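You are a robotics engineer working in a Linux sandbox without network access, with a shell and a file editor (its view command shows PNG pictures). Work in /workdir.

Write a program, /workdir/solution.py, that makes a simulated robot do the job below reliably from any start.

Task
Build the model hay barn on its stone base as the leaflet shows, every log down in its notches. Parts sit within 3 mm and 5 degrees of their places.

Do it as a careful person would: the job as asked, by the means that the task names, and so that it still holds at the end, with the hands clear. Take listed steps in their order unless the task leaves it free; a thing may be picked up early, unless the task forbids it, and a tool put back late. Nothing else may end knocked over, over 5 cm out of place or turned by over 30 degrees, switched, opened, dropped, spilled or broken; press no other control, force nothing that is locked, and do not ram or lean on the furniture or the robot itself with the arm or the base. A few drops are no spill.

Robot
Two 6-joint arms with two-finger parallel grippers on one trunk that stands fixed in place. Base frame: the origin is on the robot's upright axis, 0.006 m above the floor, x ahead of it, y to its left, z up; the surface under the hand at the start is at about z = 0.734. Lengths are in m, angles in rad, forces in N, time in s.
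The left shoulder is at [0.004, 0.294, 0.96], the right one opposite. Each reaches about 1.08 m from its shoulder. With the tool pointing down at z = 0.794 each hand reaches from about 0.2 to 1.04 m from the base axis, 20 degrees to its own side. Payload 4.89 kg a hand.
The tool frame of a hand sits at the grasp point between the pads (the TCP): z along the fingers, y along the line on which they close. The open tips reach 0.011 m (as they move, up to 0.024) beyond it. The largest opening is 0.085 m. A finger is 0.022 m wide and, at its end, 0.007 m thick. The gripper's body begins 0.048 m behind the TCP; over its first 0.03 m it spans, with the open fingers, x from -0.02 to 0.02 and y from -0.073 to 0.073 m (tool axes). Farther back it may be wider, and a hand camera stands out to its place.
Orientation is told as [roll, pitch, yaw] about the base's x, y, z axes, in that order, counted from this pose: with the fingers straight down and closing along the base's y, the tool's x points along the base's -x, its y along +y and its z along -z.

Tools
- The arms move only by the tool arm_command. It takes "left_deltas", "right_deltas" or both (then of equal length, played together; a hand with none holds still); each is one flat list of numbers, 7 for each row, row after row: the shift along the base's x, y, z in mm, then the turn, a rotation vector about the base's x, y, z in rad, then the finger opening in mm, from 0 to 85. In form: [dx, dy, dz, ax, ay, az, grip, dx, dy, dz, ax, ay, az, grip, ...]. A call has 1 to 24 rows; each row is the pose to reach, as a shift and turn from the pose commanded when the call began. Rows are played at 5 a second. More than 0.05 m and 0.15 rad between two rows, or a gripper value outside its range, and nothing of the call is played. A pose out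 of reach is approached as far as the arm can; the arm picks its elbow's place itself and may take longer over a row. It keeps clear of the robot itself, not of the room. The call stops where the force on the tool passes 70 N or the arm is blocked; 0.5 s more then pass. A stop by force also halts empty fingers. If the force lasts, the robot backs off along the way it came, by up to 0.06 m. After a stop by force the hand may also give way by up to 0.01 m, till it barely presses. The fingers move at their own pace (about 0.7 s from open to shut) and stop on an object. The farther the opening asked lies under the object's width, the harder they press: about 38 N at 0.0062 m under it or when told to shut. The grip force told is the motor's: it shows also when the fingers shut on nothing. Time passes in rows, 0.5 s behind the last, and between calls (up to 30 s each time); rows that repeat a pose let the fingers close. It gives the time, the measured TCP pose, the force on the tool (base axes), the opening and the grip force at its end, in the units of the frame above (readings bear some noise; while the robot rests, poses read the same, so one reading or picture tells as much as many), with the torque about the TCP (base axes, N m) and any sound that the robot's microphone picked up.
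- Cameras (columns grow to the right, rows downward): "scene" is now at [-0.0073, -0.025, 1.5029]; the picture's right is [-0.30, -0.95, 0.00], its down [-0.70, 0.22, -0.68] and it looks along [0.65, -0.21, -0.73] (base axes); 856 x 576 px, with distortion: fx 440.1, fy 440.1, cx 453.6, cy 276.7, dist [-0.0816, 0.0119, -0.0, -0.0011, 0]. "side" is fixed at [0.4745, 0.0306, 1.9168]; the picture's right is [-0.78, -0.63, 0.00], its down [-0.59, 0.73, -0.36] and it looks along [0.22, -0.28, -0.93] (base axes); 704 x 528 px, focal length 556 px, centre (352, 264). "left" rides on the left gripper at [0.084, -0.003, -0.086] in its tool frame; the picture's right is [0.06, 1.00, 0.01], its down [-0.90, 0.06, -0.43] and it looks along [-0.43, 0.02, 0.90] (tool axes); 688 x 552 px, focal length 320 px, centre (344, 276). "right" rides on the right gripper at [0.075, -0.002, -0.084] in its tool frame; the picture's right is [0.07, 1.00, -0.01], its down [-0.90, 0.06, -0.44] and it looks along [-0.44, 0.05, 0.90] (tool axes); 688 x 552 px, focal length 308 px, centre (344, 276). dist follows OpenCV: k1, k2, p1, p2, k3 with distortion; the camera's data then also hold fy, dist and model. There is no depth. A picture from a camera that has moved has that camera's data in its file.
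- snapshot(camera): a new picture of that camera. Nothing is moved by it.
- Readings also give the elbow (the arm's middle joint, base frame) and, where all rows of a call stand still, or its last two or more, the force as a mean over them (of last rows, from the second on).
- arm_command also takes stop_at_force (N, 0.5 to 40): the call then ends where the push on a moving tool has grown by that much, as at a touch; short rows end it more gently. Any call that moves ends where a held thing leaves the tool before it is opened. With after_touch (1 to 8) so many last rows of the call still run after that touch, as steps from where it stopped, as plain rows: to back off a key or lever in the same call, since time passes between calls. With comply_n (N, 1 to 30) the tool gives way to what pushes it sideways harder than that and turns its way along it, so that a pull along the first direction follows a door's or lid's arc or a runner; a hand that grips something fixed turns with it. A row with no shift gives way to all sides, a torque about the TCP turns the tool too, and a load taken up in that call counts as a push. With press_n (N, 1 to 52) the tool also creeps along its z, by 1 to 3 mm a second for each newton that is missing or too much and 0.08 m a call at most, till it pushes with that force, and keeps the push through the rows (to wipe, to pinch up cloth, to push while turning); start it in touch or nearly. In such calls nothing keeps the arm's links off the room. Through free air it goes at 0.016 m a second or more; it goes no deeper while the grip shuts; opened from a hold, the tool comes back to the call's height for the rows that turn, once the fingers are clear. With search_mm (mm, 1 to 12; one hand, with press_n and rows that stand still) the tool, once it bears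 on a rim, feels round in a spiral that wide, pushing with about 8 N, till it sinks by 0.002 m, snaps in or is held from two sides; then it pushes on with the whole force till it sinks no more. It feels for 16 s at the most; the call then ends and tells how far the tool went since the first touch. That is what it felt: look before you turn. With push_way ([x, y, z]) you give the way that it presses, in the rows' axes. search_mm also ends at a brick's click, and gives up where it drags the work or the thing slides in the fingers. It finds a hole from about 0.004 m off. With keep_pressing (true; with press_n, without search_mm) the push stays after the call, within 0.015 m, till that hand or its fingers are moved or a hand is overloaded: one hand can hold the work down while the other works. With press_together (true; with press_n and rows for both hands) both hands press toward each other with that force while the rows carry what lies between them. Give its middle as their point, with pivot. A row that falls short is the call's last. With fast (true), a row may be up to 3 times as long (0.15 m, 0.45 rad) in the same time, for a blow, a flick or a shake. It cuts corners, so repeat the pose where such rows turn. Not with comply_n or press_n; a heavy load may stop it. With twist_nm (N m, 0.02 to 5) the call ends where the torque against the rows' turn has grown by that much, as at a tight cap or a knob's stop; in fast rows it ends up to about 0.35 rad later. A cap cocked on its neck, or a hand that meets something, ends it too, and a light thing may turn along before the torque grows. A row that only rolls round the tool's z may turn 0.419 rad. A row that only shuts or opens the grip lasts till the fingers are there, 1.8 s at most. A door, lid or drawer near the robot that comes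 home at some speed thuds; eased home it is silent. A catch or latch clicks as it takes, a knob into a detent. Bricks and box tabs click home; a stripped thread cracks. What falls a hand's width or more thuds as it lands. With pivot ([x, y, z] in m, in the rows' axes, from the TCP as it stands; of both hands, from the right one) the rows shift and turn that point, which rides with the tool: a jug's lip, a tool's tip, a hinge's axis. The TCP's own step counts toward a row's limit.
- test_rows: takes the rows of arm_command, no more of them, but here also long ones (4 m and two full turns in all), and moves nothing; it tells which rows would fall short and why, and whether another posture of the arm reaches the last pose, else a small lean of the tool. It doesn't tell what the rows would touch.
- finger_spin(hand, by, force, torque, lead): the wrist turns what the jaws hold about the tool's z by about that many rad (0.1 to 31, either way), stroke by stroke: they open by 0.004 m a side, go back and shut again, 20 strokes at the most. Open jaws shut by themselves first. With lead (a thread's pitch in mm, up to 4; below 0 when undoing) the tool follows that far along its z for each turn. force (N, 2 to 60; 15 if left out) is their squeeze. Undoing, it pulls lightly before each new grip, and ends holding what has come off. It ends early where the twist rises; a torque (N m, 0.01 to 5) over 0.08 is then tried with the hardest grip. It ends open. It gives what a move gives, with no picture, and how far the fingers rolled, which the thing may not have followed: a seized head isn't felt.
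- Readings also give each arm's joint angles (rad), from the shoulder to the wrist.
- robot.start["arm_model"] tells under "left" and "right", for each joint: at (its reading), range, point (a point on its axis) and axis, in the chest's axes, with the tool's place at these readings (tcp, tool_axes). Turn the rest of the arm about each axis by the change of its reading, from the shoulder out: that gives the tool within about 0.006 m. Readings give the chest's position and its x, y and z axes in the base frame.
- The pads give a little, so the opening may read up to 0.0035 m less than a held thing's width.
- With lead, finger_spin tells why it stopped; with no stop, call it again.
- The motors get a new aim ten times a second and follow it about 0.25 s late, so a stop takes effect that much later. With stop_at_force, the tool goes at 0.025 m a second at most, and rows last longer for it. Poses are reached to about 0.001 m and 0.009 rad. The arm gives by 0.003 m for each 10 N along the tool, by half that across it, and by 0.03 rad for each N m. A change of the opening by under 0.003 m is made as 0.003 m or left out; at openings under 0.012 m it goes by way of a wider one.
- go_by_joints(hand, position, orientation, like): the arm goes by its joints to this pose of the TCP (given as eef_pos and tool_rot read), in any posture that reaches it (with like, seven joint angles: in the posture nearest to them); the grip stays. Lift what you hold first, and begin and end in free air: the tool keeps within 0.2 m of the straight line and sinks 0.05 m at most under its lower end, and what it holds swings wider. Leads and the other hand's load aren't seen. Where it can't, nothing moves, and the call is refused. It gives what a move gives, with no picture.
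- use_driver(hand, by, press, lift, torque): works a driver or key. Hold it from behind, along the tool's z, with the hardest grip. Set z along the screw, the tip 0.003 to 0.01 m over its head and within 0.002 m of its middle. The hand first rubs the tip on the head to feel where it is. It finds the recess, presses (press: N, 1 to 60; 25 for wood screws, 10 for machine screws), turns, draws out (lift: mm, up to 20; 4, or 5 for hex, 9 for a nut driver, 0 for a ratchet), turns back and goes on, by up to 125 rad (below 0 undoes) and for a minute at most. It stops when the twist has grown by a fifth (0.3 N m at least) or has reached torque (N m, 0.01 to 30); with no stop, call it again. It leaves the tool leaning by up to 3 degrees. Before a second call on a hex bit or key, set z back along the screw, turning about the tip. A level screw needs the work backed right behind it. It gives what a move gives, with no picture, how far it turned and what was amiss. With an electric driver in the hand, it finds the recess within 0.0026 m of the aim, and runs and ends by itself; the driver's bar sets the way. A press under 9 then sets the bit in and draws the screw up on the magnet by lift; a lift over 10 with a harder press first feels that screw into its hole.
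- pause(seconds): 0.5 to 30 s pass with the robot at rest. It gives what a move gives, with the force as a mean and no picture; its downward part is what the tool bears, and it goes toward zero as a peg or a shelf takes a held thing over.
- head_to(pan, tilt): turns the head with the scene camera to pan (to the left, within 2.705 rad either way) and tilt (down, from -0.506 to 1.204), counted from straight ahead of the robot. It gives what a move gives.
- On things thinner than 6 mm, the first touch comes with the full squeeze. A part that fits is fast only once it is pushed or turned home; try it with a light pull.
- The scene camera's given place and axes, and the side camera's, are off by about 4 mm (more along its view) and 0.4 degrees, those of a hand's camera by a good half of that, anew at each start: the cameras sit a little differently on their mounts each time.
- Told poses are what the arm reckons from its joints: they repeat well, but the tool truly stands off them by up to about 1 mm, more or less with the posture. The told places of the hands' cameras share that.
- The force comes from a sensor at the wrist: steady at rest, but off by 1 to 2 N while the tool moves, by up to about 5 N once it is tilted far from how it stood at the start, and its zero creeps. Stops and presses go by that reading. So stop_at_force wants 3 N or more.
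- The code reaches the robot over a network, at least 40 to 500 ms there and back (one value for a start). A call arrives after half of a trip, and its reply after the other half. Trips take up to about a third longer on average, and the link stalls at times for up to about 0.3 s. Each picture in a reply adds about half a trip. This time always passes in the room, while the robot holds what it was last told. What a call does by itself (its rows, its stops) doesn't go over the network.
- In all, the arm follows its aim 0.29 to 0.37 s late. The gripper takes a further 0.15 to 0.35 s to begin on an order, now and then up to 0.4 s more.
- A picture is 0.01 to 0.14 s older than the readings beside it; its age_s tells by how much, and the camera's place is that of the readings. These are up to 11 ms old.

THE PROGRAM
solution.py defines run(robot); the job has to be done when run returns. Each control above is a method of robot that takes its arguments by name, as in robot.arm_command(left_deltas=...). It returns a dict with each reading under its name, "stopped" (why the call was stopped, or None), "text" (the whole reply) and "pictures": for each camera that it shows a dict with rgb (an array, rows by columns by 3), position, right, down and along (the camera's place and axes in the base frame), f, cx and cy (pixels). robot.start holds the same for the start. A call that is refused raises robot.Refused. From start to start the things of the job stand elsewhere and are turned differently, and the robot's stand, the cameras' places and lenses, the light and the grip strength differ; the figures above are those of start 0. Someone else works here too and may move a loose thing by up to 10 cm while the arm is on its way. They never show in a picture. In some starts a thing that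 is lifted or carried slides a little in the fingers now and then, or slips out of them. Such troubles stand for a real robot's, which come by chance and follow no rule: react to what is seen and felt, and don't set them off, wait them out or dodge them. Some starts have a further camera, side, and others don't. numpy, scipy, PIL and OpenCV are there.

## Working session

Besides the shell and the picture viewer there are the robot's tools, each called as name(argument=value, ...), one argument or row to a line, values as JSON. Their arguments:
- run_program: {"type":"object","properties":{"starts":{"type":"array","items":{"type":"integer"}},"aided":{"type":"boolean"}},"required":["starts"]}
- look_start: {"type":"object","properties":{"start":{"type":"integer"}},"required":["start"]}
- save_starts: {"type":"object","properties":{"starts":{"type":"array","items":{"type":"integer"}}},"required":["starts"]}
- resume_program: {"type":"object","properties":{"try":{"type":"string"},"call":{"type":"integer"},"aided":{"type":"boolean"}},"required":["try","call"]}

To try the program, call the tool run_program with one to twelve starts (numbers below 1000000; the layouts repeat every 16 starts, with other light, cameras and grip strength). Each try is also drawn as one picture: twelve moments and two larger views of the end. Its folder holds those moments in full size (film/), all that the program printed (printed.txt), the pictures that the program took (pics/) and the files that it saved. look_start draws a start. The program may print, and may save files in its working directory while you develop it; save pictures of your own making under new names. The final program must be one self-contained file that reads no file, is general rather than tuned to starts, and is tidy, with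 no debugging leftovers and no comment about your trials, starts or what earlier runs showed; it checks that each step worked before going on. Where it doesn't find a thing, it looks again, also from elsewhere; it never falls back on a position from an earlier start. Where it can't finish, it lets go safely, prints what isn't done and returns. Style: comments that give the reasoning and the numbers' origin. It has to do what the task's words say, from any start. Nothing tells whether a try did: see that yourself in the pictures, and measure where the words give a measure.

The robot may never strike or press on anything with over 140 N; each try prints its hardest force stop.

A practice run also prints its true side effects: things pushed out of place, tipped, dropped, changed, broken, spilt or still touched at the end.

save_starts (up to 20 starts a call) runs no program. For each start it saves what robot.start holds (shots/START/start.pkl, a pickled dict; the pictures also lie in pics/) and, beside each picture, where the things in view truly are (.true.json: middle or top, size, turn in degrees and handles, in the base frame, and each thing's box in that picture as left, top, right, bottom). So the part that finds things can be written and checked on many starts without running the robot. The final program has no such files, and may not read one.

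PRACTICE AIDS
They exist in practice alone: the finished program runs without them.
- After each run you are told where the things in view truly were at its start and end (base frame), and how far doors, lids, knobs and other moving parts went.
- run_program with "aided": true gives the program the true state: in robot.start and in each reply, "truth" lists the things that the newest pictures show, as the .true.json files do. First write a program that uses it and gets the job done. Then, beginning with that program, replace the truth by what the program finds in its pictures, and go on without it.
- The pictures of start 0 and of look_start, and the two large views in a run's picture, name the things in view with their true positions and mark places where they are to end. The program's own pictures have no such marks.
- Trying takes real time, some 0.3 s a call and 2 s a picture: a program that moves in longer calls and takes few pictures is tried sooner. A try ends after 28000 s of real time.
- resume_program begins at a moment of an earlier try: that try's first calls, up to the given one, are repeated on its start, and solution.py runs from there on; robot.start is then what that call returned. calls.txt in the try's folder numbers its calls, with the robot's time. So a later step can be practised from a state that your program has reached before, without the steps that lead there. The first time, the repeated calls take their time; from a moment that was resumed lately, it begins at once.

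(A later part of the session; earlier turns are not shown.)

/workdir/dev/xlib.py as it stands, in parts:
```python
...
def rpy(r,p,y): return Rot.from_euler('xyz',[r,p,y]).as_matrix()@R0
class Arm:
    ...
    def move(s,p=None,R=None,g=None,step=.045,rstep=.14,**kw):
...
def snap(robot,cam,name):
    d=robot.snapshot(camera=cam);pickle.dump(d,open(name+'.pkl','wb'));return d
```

View /workdir/v/a.png

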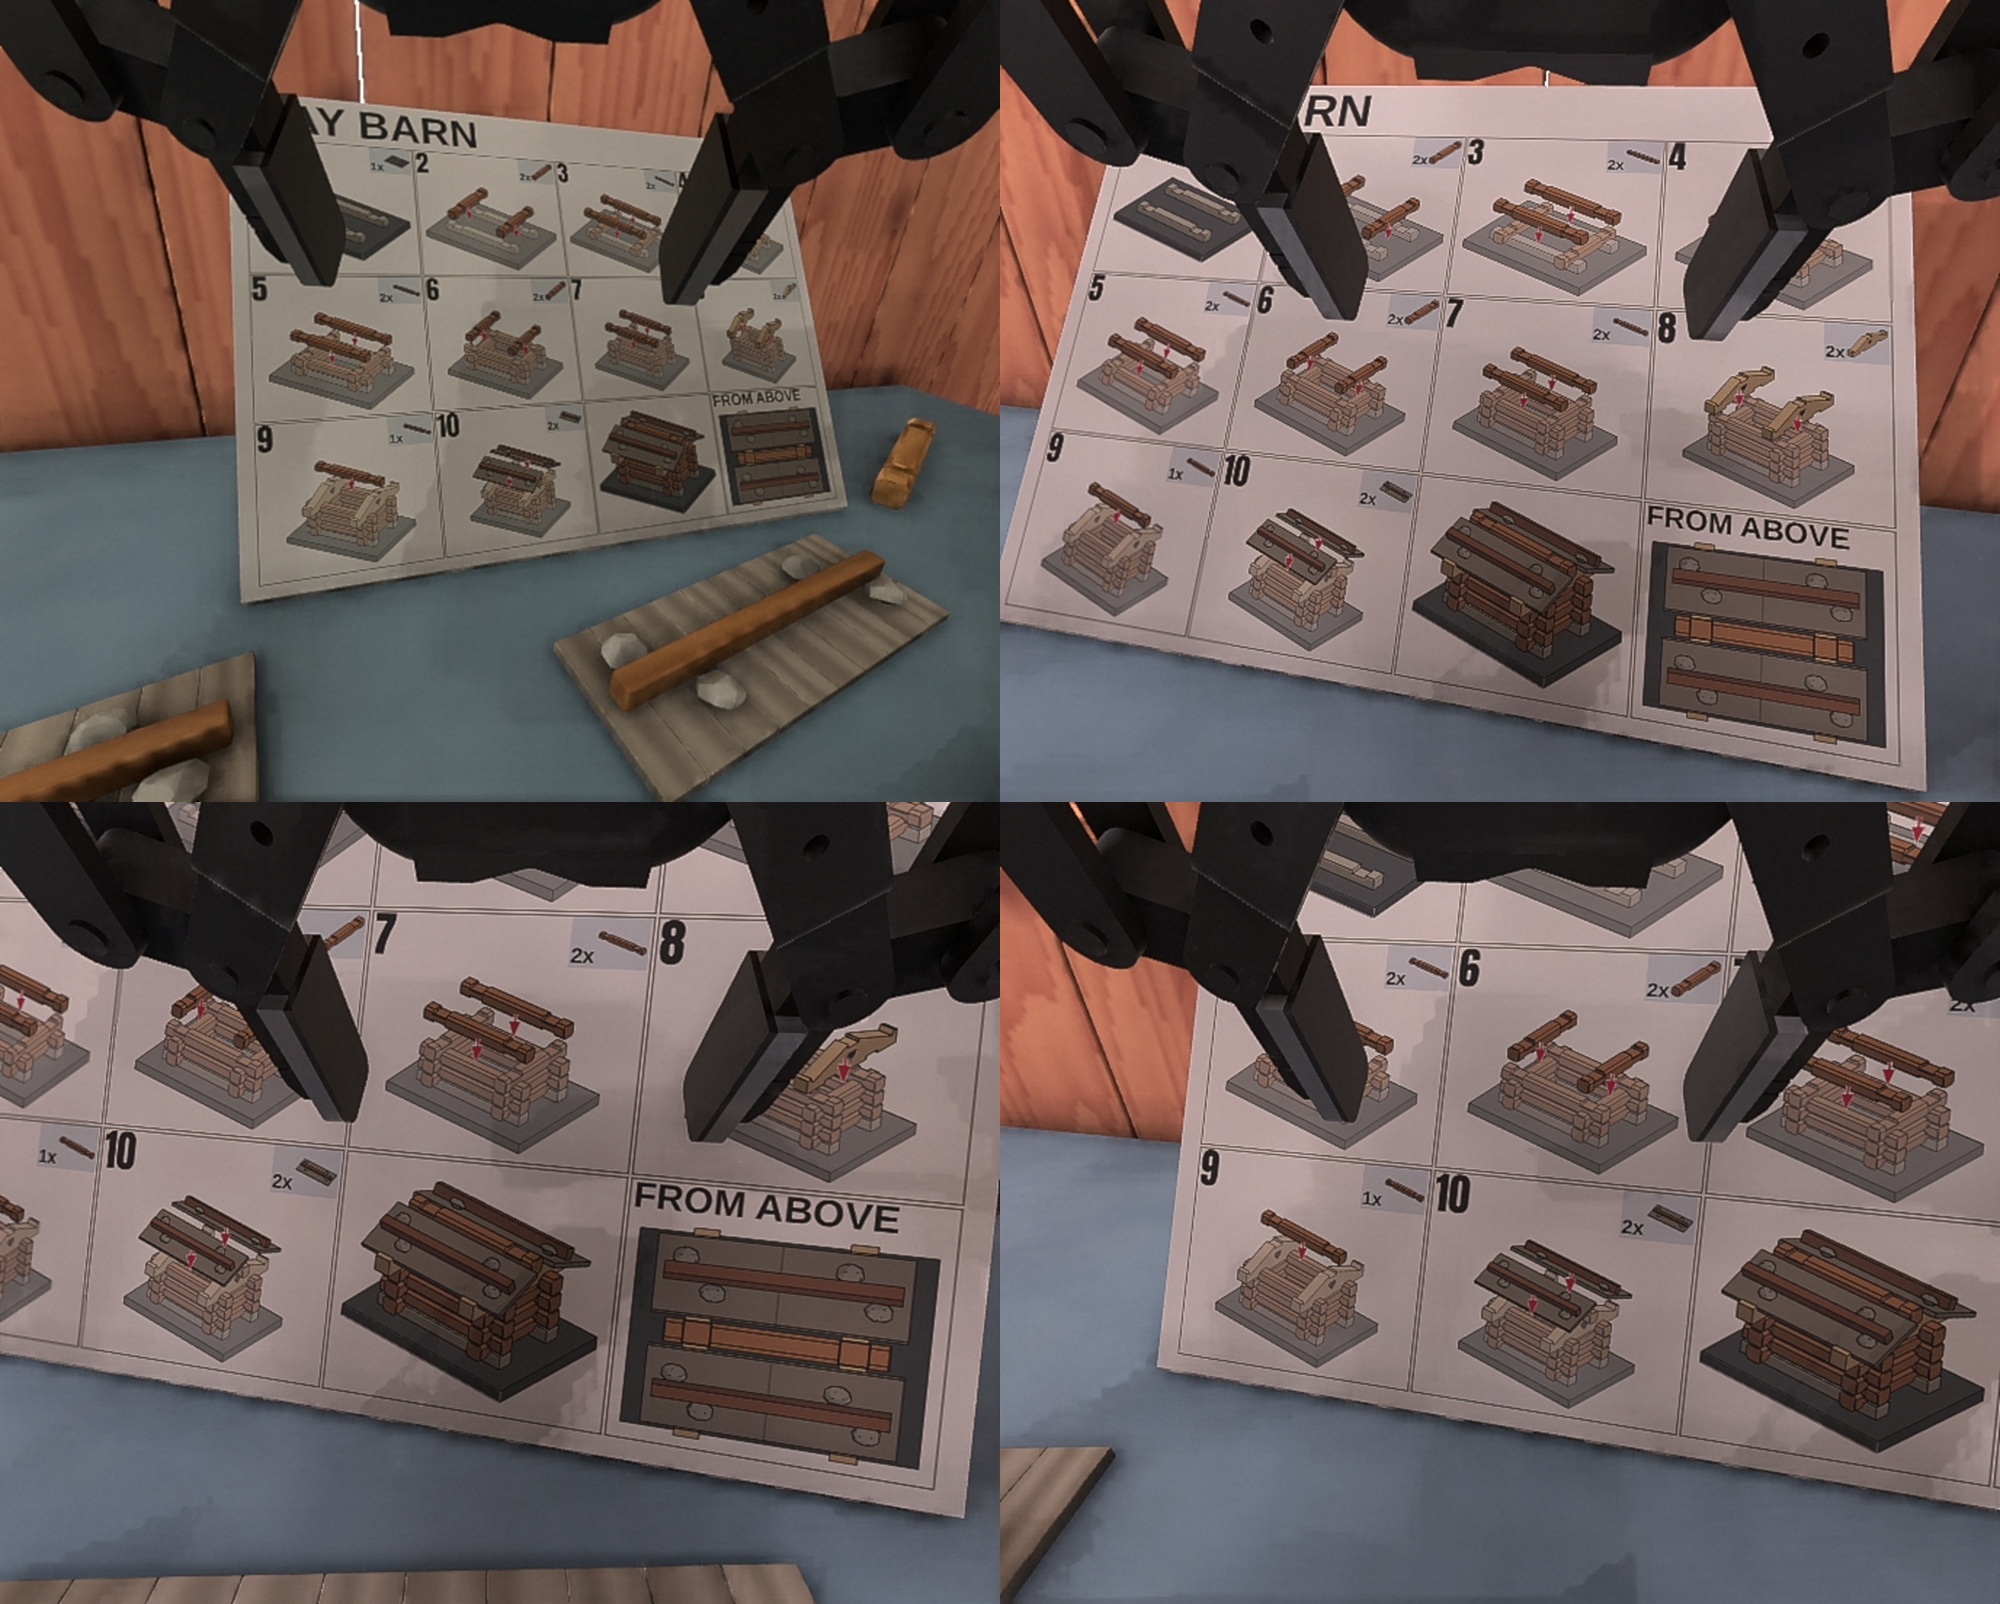

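View /workdir/v/b.png

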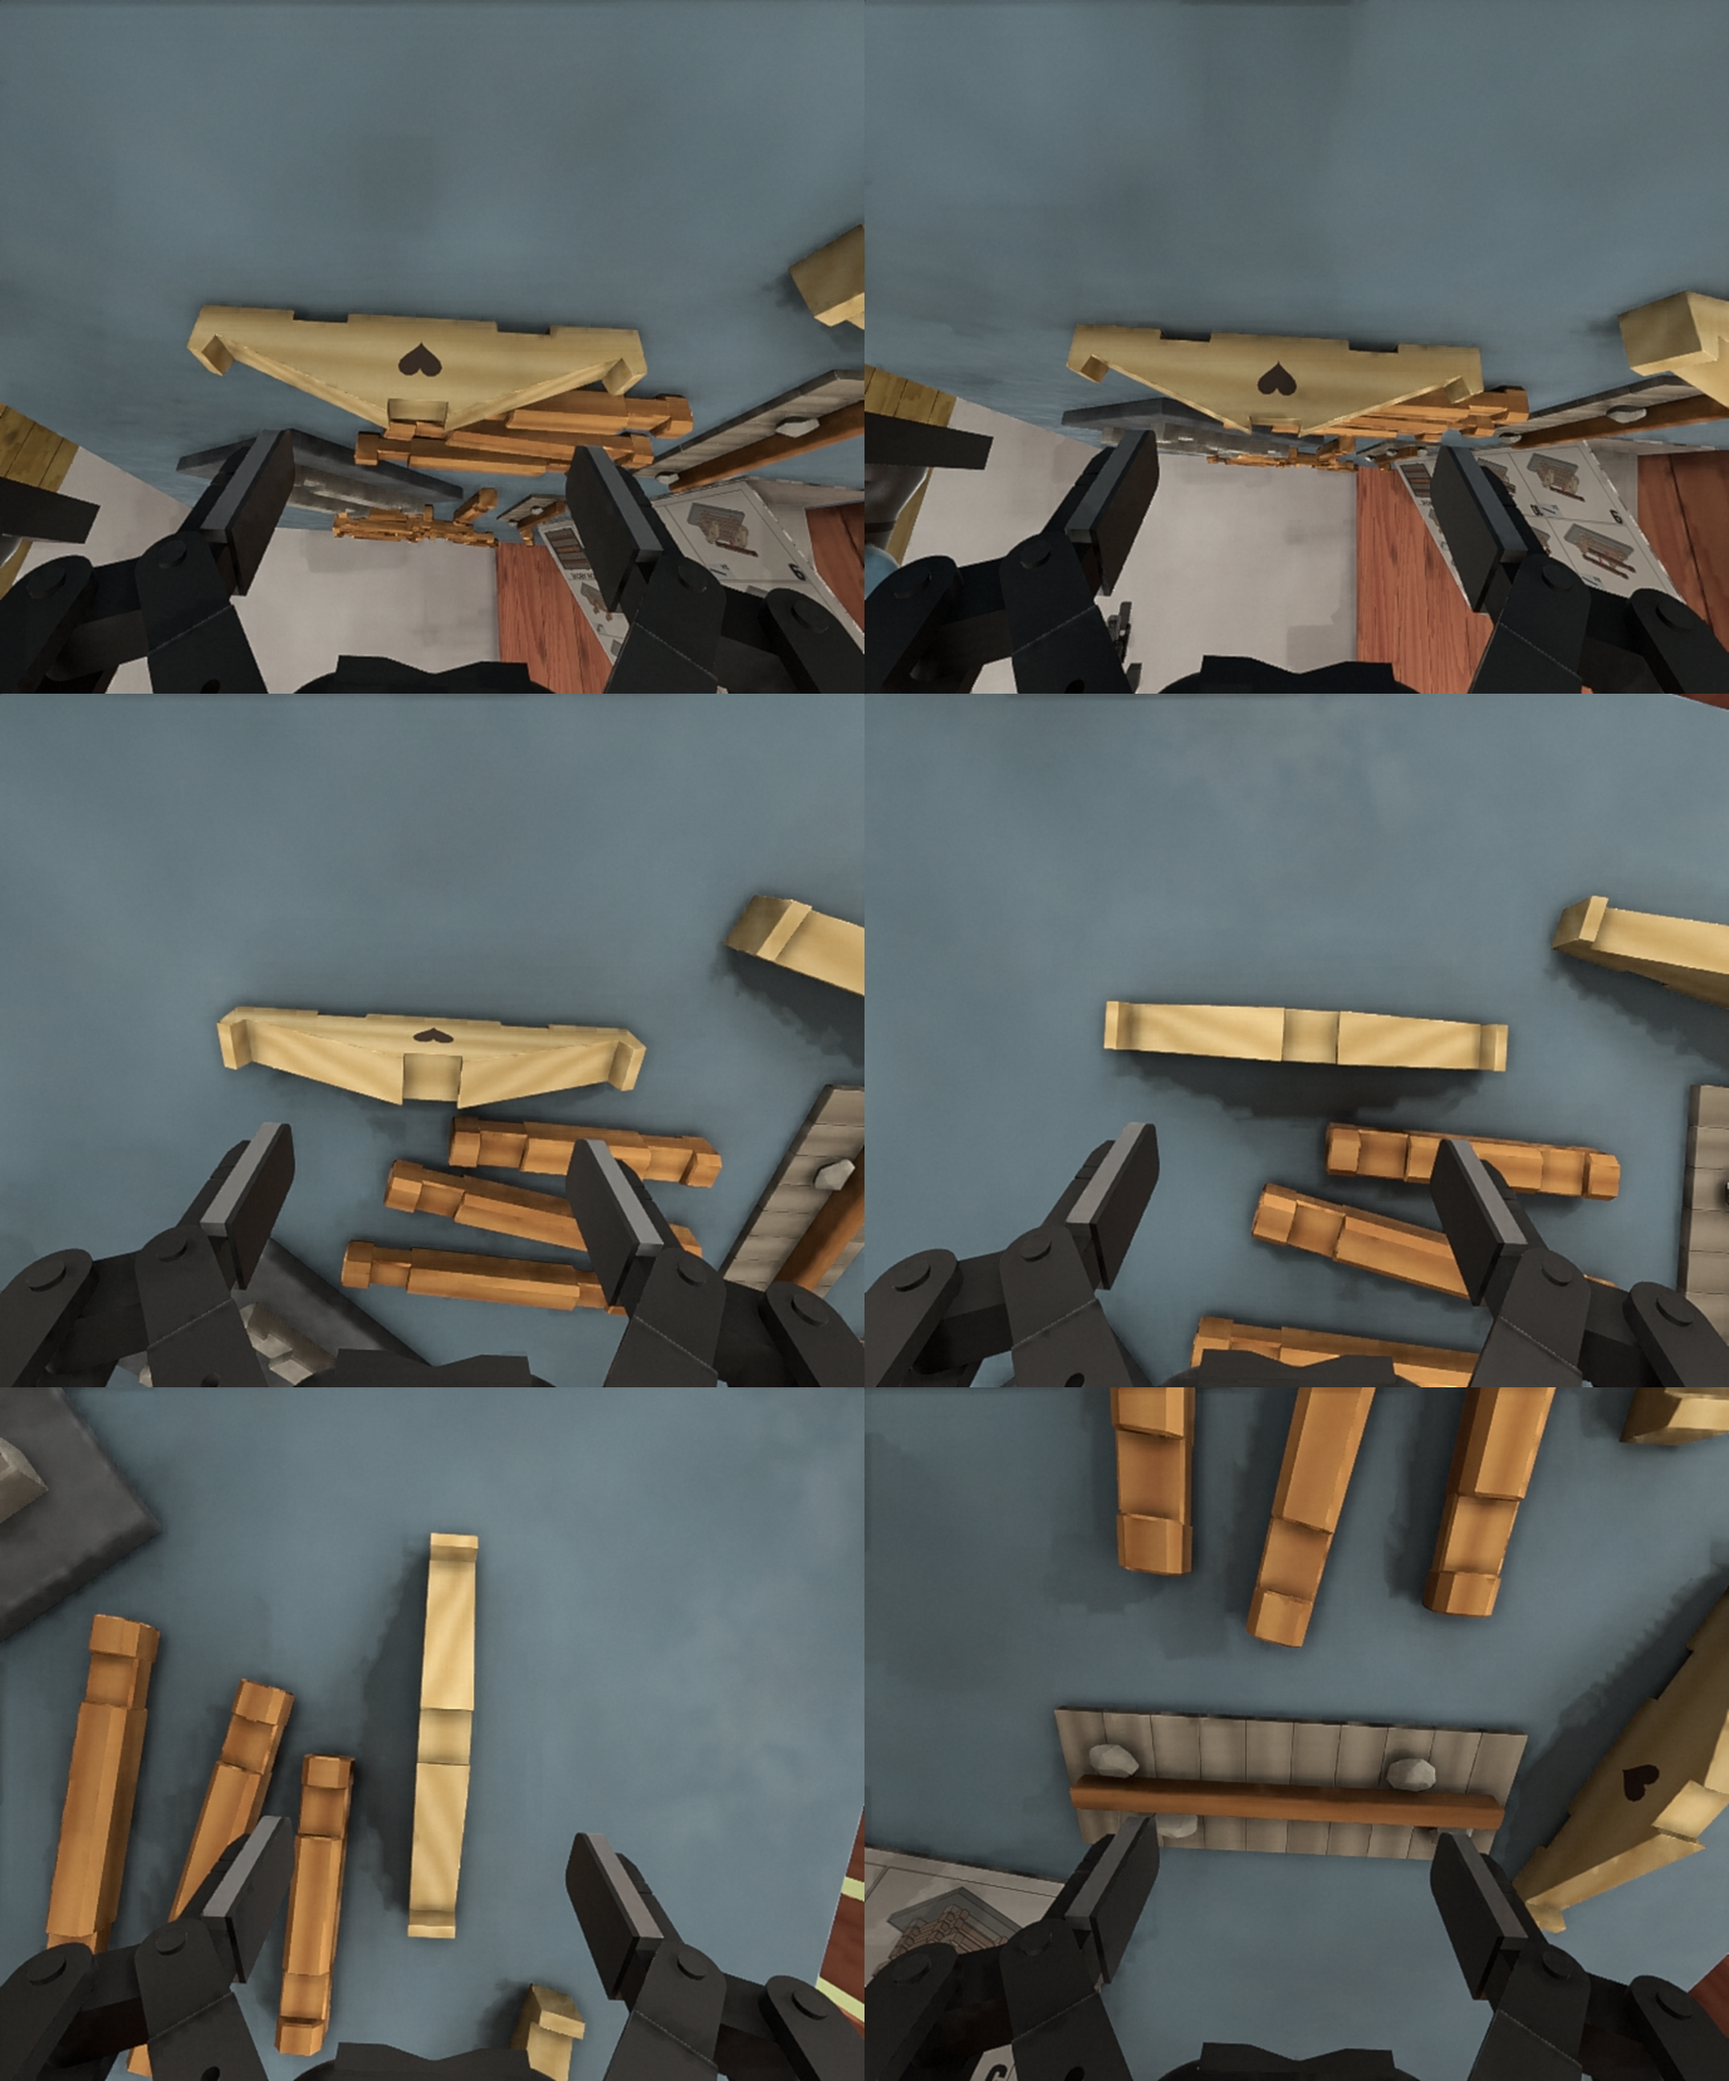

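View /workdir/v/c.png

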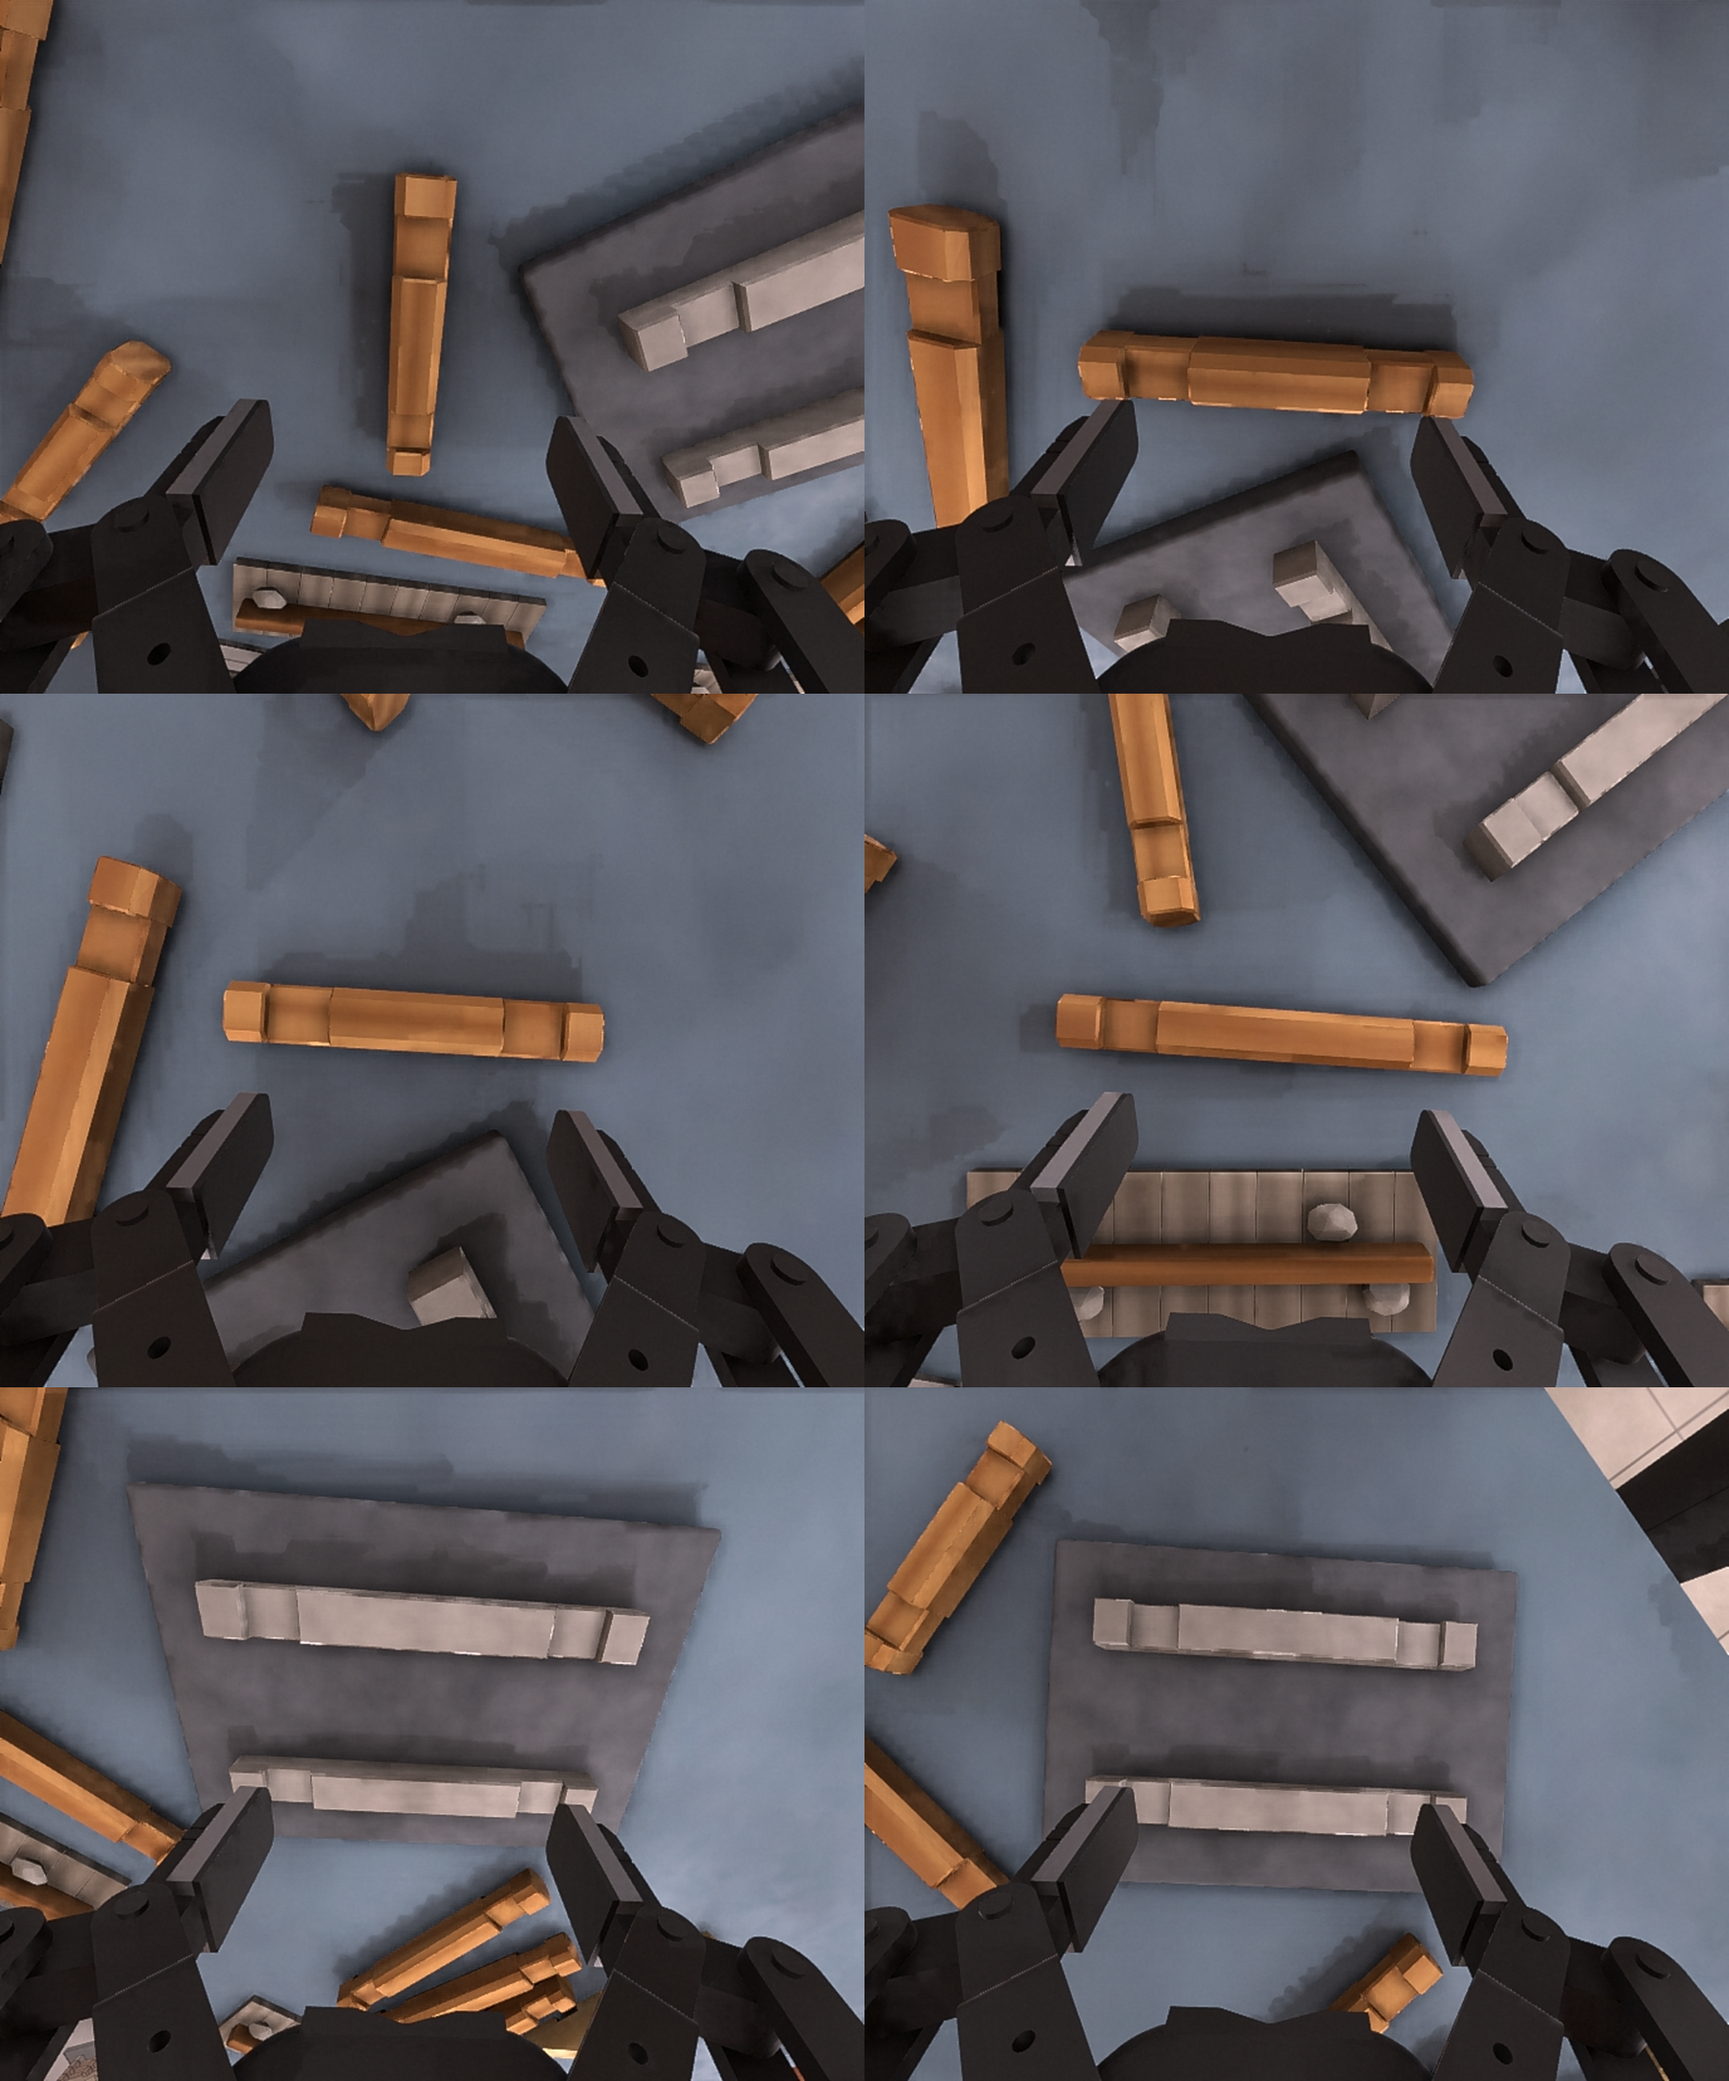

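```bash
cd /workdir; cat > dev/rect.py <<'E'
import pickle, numpy as np, cv2
def load(f):
    d=pickle.load(open(f,'rb'))['pictures']; return list(d.values())[0]
def proj(c,P):
    q=np.asarray(P)-c['position']; z=q@c['along']
    return np.stack([c['cx']+c['f']*(q@c['right'])/z-.5, c['cy']+c['f']*(q@c['down'])/z-.5],-1)
def rect(c,o,u,v,ur,vr,s=6,grid=10):
    a=np.arange(ur[0],ur[1],1/s); b=np.arange(vr[1],vr[0],-1/s)
    P=np.array(o)+a[None,:,None]*1e-3*np.array(u)+b[:,None,None]*1e-3*np.array(v)
    m=proj(c,P).astype(np.float32)
    im=cv2.remap(c['rgb'][...,::-1].copy(),m[...,0],m[...,1],cv2.INTER_CUBIC)
    for x in range(int(np.ceil(ur[0]/grid))*grid,ur[1],grid):
        X=int((x-ur[0])*s); cv2.putText(im,str(x),(X-10,12),0,.4,(0,255,255))
        for y in range(int(np.ceil(vr[0]/grid))*grid,vr[1],grid):
            Y=int((vr[1]-y)*s); cv2.circle(im,(X,Y),1,(0,255,0),-1); cv2.putText(im,str(y),(0,Y+4),0,.4,(0,255,255))
    return im
def ax(d): a=np.radians(d); return np.array([np.cos(a),np.sin(a),0]),np.array([-np.sin(a),np.cos(a),0])
if __name__=='__main__':
    D='runs/002_start0/'
    out=[]
    out.append(rect(load(D+'log2.pkl'),[.67,-.33,.756],*ax(15),(-115,115),(-17,17)))
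    out.append(rect(load(D+'log4.pkl'),[.783,-.257,.756],*ax(93),(-115,115),(-17,17)))
    u,v=ax(7)
    out.append(rect(load(D+'gab1.pkl'),np.array([.652,.162,.734])+v*.011,u,[0,0,1],(-115,115),(-8,52)))
    out.append(rect(load(D+'base1.pkl'),[.599,-.148,.766],*ax(135),(-115,115),(-60,60)))
    cv2.imwrite('v/a.png',np.vstack(out))
E
python3 dev/rect.py
```

```text
(no output)
```

View /workdir/v/a.png

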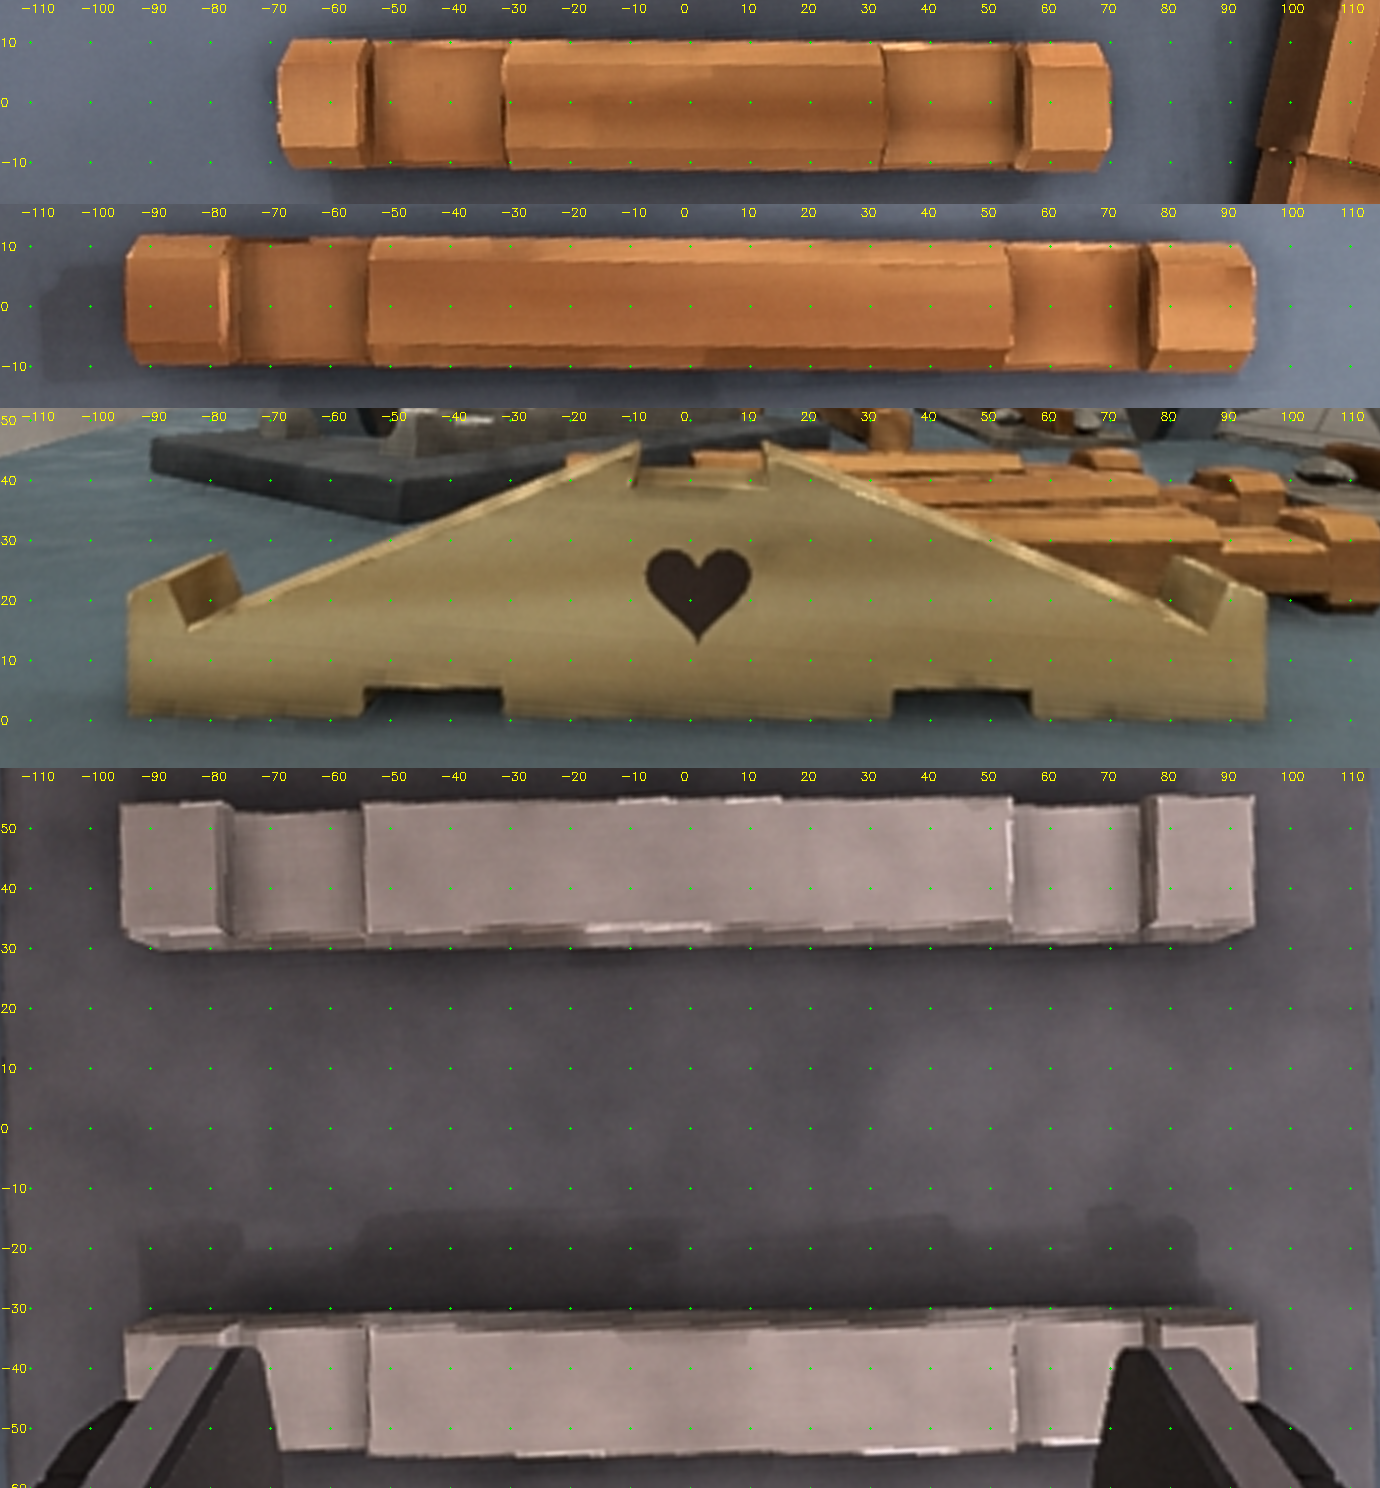

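```bash
cd /workdir; cat dev/xlib.py > solution.py; cat >> solution.py <<'E'
def brief(d,h,tag=''):
    print(tag,d['clock'],d['stopped'],d[h+'_eef_pos'],d[h+'_tool_rot'],d[h+'_contact_force'],d[h+'_moment'],d[h+'_grip_width'],d[h+'_grasp_force'],[ (k,v) for k,v in d.items() if k not in KEYS])
def run(robot):
    global KEYS
    KEYS=set(robot.start)|{'truth',"right joints allow a turn about the tool's z of","left joints allow a turn about the tool's z of"}
    L=Arm(robot,'left');R=Arm(robot,'right')
    # look at the right gripper with the left camera
    L.move([.55,.08,1.10],rpy(0,-1.13,-1.57))
    R.move([.55,-.17,1.0],rpy(0,0,1.5708))
    for g in (85,40,22,0):
        R.move(g=g);robot.pause(seconds=1);snap(robot,'left',f'g{g}')
    R.move([.55,-.17,1.0],rpy(0,0,0),g=30);robot.pause(seconds=1);snap(robot,'left',f'gside')
    L.move([.6,.3,1.05],rpy(0,0,0))
    # touch the table
    R.move([.46,-.40,.775],rpy(0,0,0))
    for g,F in ((85,3),(60,3),(40,3),(30,3),(22,3),(12,3),(0,3),(0,6)):
        R.move([.46,-.40,.768],g=g);brief(robot.pause(seconds=1),'right','free');
        if F==3: snap(robot,'right',f'own{g}')
        d=R.move([.46,-.40,.735],step=.0015,stop_at_force=F);brief(d,'right',f'touch{g}')
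        brief(robot.pause(seconds=.5),'right','after')
        d=R.move(R.p+[0,0,.01]);brief(d,'right','up10');R.p=np.array(robot.pause(seconds=.5)['right_eef_pos'])
    # grasp a log
    R.move([.6,-.33,.85]);R.move([.67,-.33,.80],rpy(0,0,np.radians(15)),g=36);R.move([.67,-.33,.761]);snap(robot,'right','pre')
    for g in (20,16,0):
        brief(R.move(g=g),'right',f'grip{g}');brief(robot.pause(seconds=.5),'right')
    R.move([.67,-.33,.80]);brief(robot.pause(seconds=1),'right','lifted');snap(robot,'right','held')
    d=R.move([.67,-.33,.755],step=.002,stop_at_force=8);brief(d,'right','down')
    brief(robot.pause(seconds=.5),'right')
    for i in range(3):
        brief(R.move(R.p+[-.004,-.001,0],step=.001),'right','slide')
    R.move(g=36);R.move(R.p+[0,0,.05]);R.move(g=0)
    # press and drag the roof panel in front of the leaflet
    R.move([.80,-.26,.83],rpy(0,-.3,0));snap(robot,'right','roofa')
    R.move([.7,-.4,1.0],rpy(0,0,0))
    L.move([.80,.10,.86],rpy(0,-.3,0),g=0)
    L.move([.875,.068,.775]);d=L.move([.875,.068,.75],step=.0015,stop_at_force=3);brief(d,'left','onroof');snap(robot,'left','drag0')
    for i in range(3):
        brief(L.move(L.p+[-.005,0,0],step=.001),'left','drag')
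    snap(robot,'left','drag1')
    L.move(L.p+[0,0,.08]);L.move([.86,.1,.86],rpy(0,0,0),g=85)
    L.move([.88,.19,.82],rpy(0,-.7,-1.47));snap(robot,'left','roofend')
    L.move([.8,.19,.9]);L.move([.6,.3,1.05],rpy(0,0,0))
    # push the base lightly from the side
    c=np.array([.599,-.148]);v=np.array([.7071,.7071])
    R.move([*(c-v*.115),.85],rpy(0,0,.785));R.move([*(c-v*.115),.761])
    d=R.move([*(c-v*.095),.761],step=.001,stop_at_force=15);brief(d,'right','basepush')
    R.move([*(c-v*.115),.761]);R.move([*(c-v*.115),.85],g=85)
    R.move([*(c-v*.15),.80],rpy(0,-.8,.785));snap(robot,'right','baseside')
    R.move([.6,-.3,1.0],rpy(0,0,0))
    for x in (.96,.965,.97,.975,.98,.985): print(x,robot.test_rows(right_deltas=[(x-.6)*1000,-120,-240,0,0,0,85])['text'])
E
```

```text
(no output)
```

run_program(
  starts=[0],
)

```text
start 0: the program ran to its end; ended at 207 s after 126 calls; force stops 0; side effects: none; picture: runs/003_start0/film.png
truly, at the start (base frame, m): barn base middle [0.599, -0.148, 0.75], turned 135.0 degrees; short log middle [0.741, 0.115, 0.745], turned -176.0 degrees; short log middle [0.782, -0.477, 0.745], turned -26.0 degrees; long log middle [0.674, -0.698, 0.745], turned 171.0 degrees; long log middle [0.68, -0.646, 0.745], turned 180.0 degrees; short log middle [0.849, -0.611, 0.745], turned -2.0 degrees; short log middle [0.651, -0.579, 0.745], turned 3.0 degrees; long log middle [0.679, -0.514, 0.745], turned 165.0 degrees; long log middle [0.984, -0.568, 0.745], turned -67.0 degrees; short log middle [0.911, -0.711, 0.745], turned 147.0 degrees; short log middle [0.67, -0.33, 0.745], turned -165.0 degrees; long log middle [0.737, 0.063, 0.745], turned -7.0 degrees; long log middle [0.719, 0.004, 0.745],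 turned 1.0 degrees; long log middle [0.783, -0.257, 0.745], turned -87.0 degrees; gable middle [0.652, 0.162, 0.756], turned -173.0 degrees; roof panel middle [0.907, 0.07, 0.744], turned -84.0 degrees
truly, at the end (base frame, m): barn base middle [0.6, -0.146, 0.75], turned 135.0 degrees; short log middle [0.741, 0.115, 0.745], turned -176.0 degrees; short log middle [0.782, -0.477, 0.745], turned -26.0 degrees; long log middle [0.674, -0.698, 0.745], turned 171.0 degrees; long log middle [0.68, -0.646, 0.745], turned 180.0 degrees; short log middle [0.849, -0.611, 0.745], turned -2.0 degrees; short log middle [0.651, -0.579, 0.745], turned 3.0 degrees; long log middle [0.679, -0.514, 0.745], turned 165.0 degrees; long log middle [0.984, -0.568, 0.745], turned -67.0 degrees; short log middle [0.911, -0.711, 0.745], turned 147.0 degrees; short log middle [0.659, -0.333, 0.745], turned -165.0 degrees; long log middle [0.737, 0.063, 0.745], turned -7.0 degrees; long log middle [0.719, 0.004, 0.745], turned 1.0 degrees; long log middle [0.821, -0.182, 0.745], turned -87.0 degrees; gable middle [0.652, 0.162, 0.756], turned -173.0 degrees; roof panel middle [0.907, 0.07, 0.744], turned -84.0 degrees
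e force on the tool changed by as much as was asked; the commanded pose now lies on the row's line, as far along as the tool got [0.0005 0.0006 0.0158] clock: 167.9
left_eef_pos: [0.8755, 0.0686, 0.7658]
left_tool_rot: [-0.005, -0.3, -0.005]
left_contact_force: [0.2, 1.1, 1.1]
left_moment: [-0.16, 0.02, -0.04]
left_grip_width: 0.0
left_grasp_force: 27.4
left_joint angles: [0.276, 1.077, 0.0, 1.009, 2.377, 1.646, 0.26]
left_elbow: [0.418, 0.311, 1.161]
right_eef_pos: [0.6998, -0.3999, 1.0001]
right_tool_rot: [0.0, 0.0, 0.004]
right_contact_force: 
onroof 167.9 stopped in row 10 (left hand): the force on the tool changed by as much as was asked; the commanded pose now lies on the row's line, as far along as the tool got [0.8755, 0.0686, 0.7658] [-0.005, -0.3, -0.005] [0.2, 1.1, 1.1] [-0.16, 0.02, -0.04] 0.0 27.4 [('stopped in row 10 (left hand)', "the force on the tool changed by as much as was asked; the commanded pose now lies on the row's line, as far along as the tool got")]
drag 170.7 None [0.8703, 0.0684, 0.7659] [-0.005, -0.3, -0.003] [0.4, 1.4, 0.3] [-0.21, 0.08, -0.07] 0.0 27.3 []
drag 172.8 None [0.8656, 0.0687, 0.766] [-0.005, -0.3, -0.003] [0.2, 1.2, -0.2] [-0.16, 0.03, -0.05] 0.0 26.9 []
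drag 175.0 None [0.8601, 0.0683, 0.766] [-0.005, -0.3, -0.005] [0.5, 1.2, 0.2] [-0.17, 0.08, -0.04] 0.0 26.8 []
STOP None [-0.0028255 -0.0023255  0.       ] clock: 196.5
left_eef_pos: [0.5995, 0.2998, 1.0503]
left_tool_rot: [0.004, -0.002, 0.005]
left_contact_force: [-0.2, 0.1, 0.4]
left_moment: [-0.03, -0.03, 0.01]
left_grip_width: 0.0853
left_grasp_force: 0.0
left_joint angles: [-0.024, 0.129, 0.0, 1.674, 1.803, 1.574, -0.019]
left_elbow: [0.115, 0.4138, 1.3819]
right_eef_pos: [0.529, -0.2175, 0.761]
right_tool_rot: [0.001, 0.007, 0.789]
right_conta
basepush 196.5 None [0.529, -0.2175, 0.761] [0.001, 0.007, 0.789] [-6.4, -8.3, 2.5] [0.04, 0.07, -0.01] 0.0 27.9 []
STOP None [0.0025165 0.0023165 0.       ] clock: 197.7
left_eef_pos: [0.5996, 0.2999, 1.0502]
left_tool_rot: [0.004, -0.002, 0.005]
left_contact_force: [-0.4, 0.1, 0.1]
left_moment: [-0.03, -0.05, 0.01]
left_grip_width: 0.0853
left_grasp_force: 0.0
left_joint angles: [-0.024, 0.129, 0.0, 1.674, 1.803, 1.574, -0.019]
left_elbow: [0.1151, 0.4141, 1.381]
right_eef_pos: [0.5202, -0.227, 0.761]
right_tool_rot: [0.002, 0.0, 0.789]
right_contact
0.96 every row is in reach
0.965 every row is in reach
0.97 every row is in reach
0.975 every row is in reach
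0.98 every row is in reach
0.985 every row is in reach
```

save_starts(
  starts=[16,17,21,28,32,37,53,69],
)

```text
shots/16: start.pkl, pics/000_scene.true.json, pics/000_right.true.json, pics/000_left.true.json, pics/000_side.true.json
shots/17: start.pkl, pics/000_scene.true.json, pics/000_right.true.json, pics/000_left.true.json, pics/000_side.true.json
shots/21: start.pkl, pics/000_scene.true.json, pics/000_right.true.json, pics/000_left.true.json, pics/000_side.true.json
shots/28: start.pkl, pics/000_scene.true.json, pics/000_right.true.json, pics/000_left.true.json, pics/000_side.true.json
shots/32: start.pkl, pics/000_scene.true.json, pics/000_right.true.json, pics/000_left.true.json, pics/000_side.true.json
shots/37: start.pkl, pics/000_scene.true.json, pics/000_right.true.json, pics/000_left.true.json, pics/000_side.true.json
shots/53: start.pkl, pics/000_scene.true.json, pics/000_right.true.json, pics/000_left.true.json, pics/000_side.true.json
shots/69: start.pkl, pics/000_scene.true.json, pics/000_right.true.json, pics/000_left.true.json, pics/000_side.true.json
```

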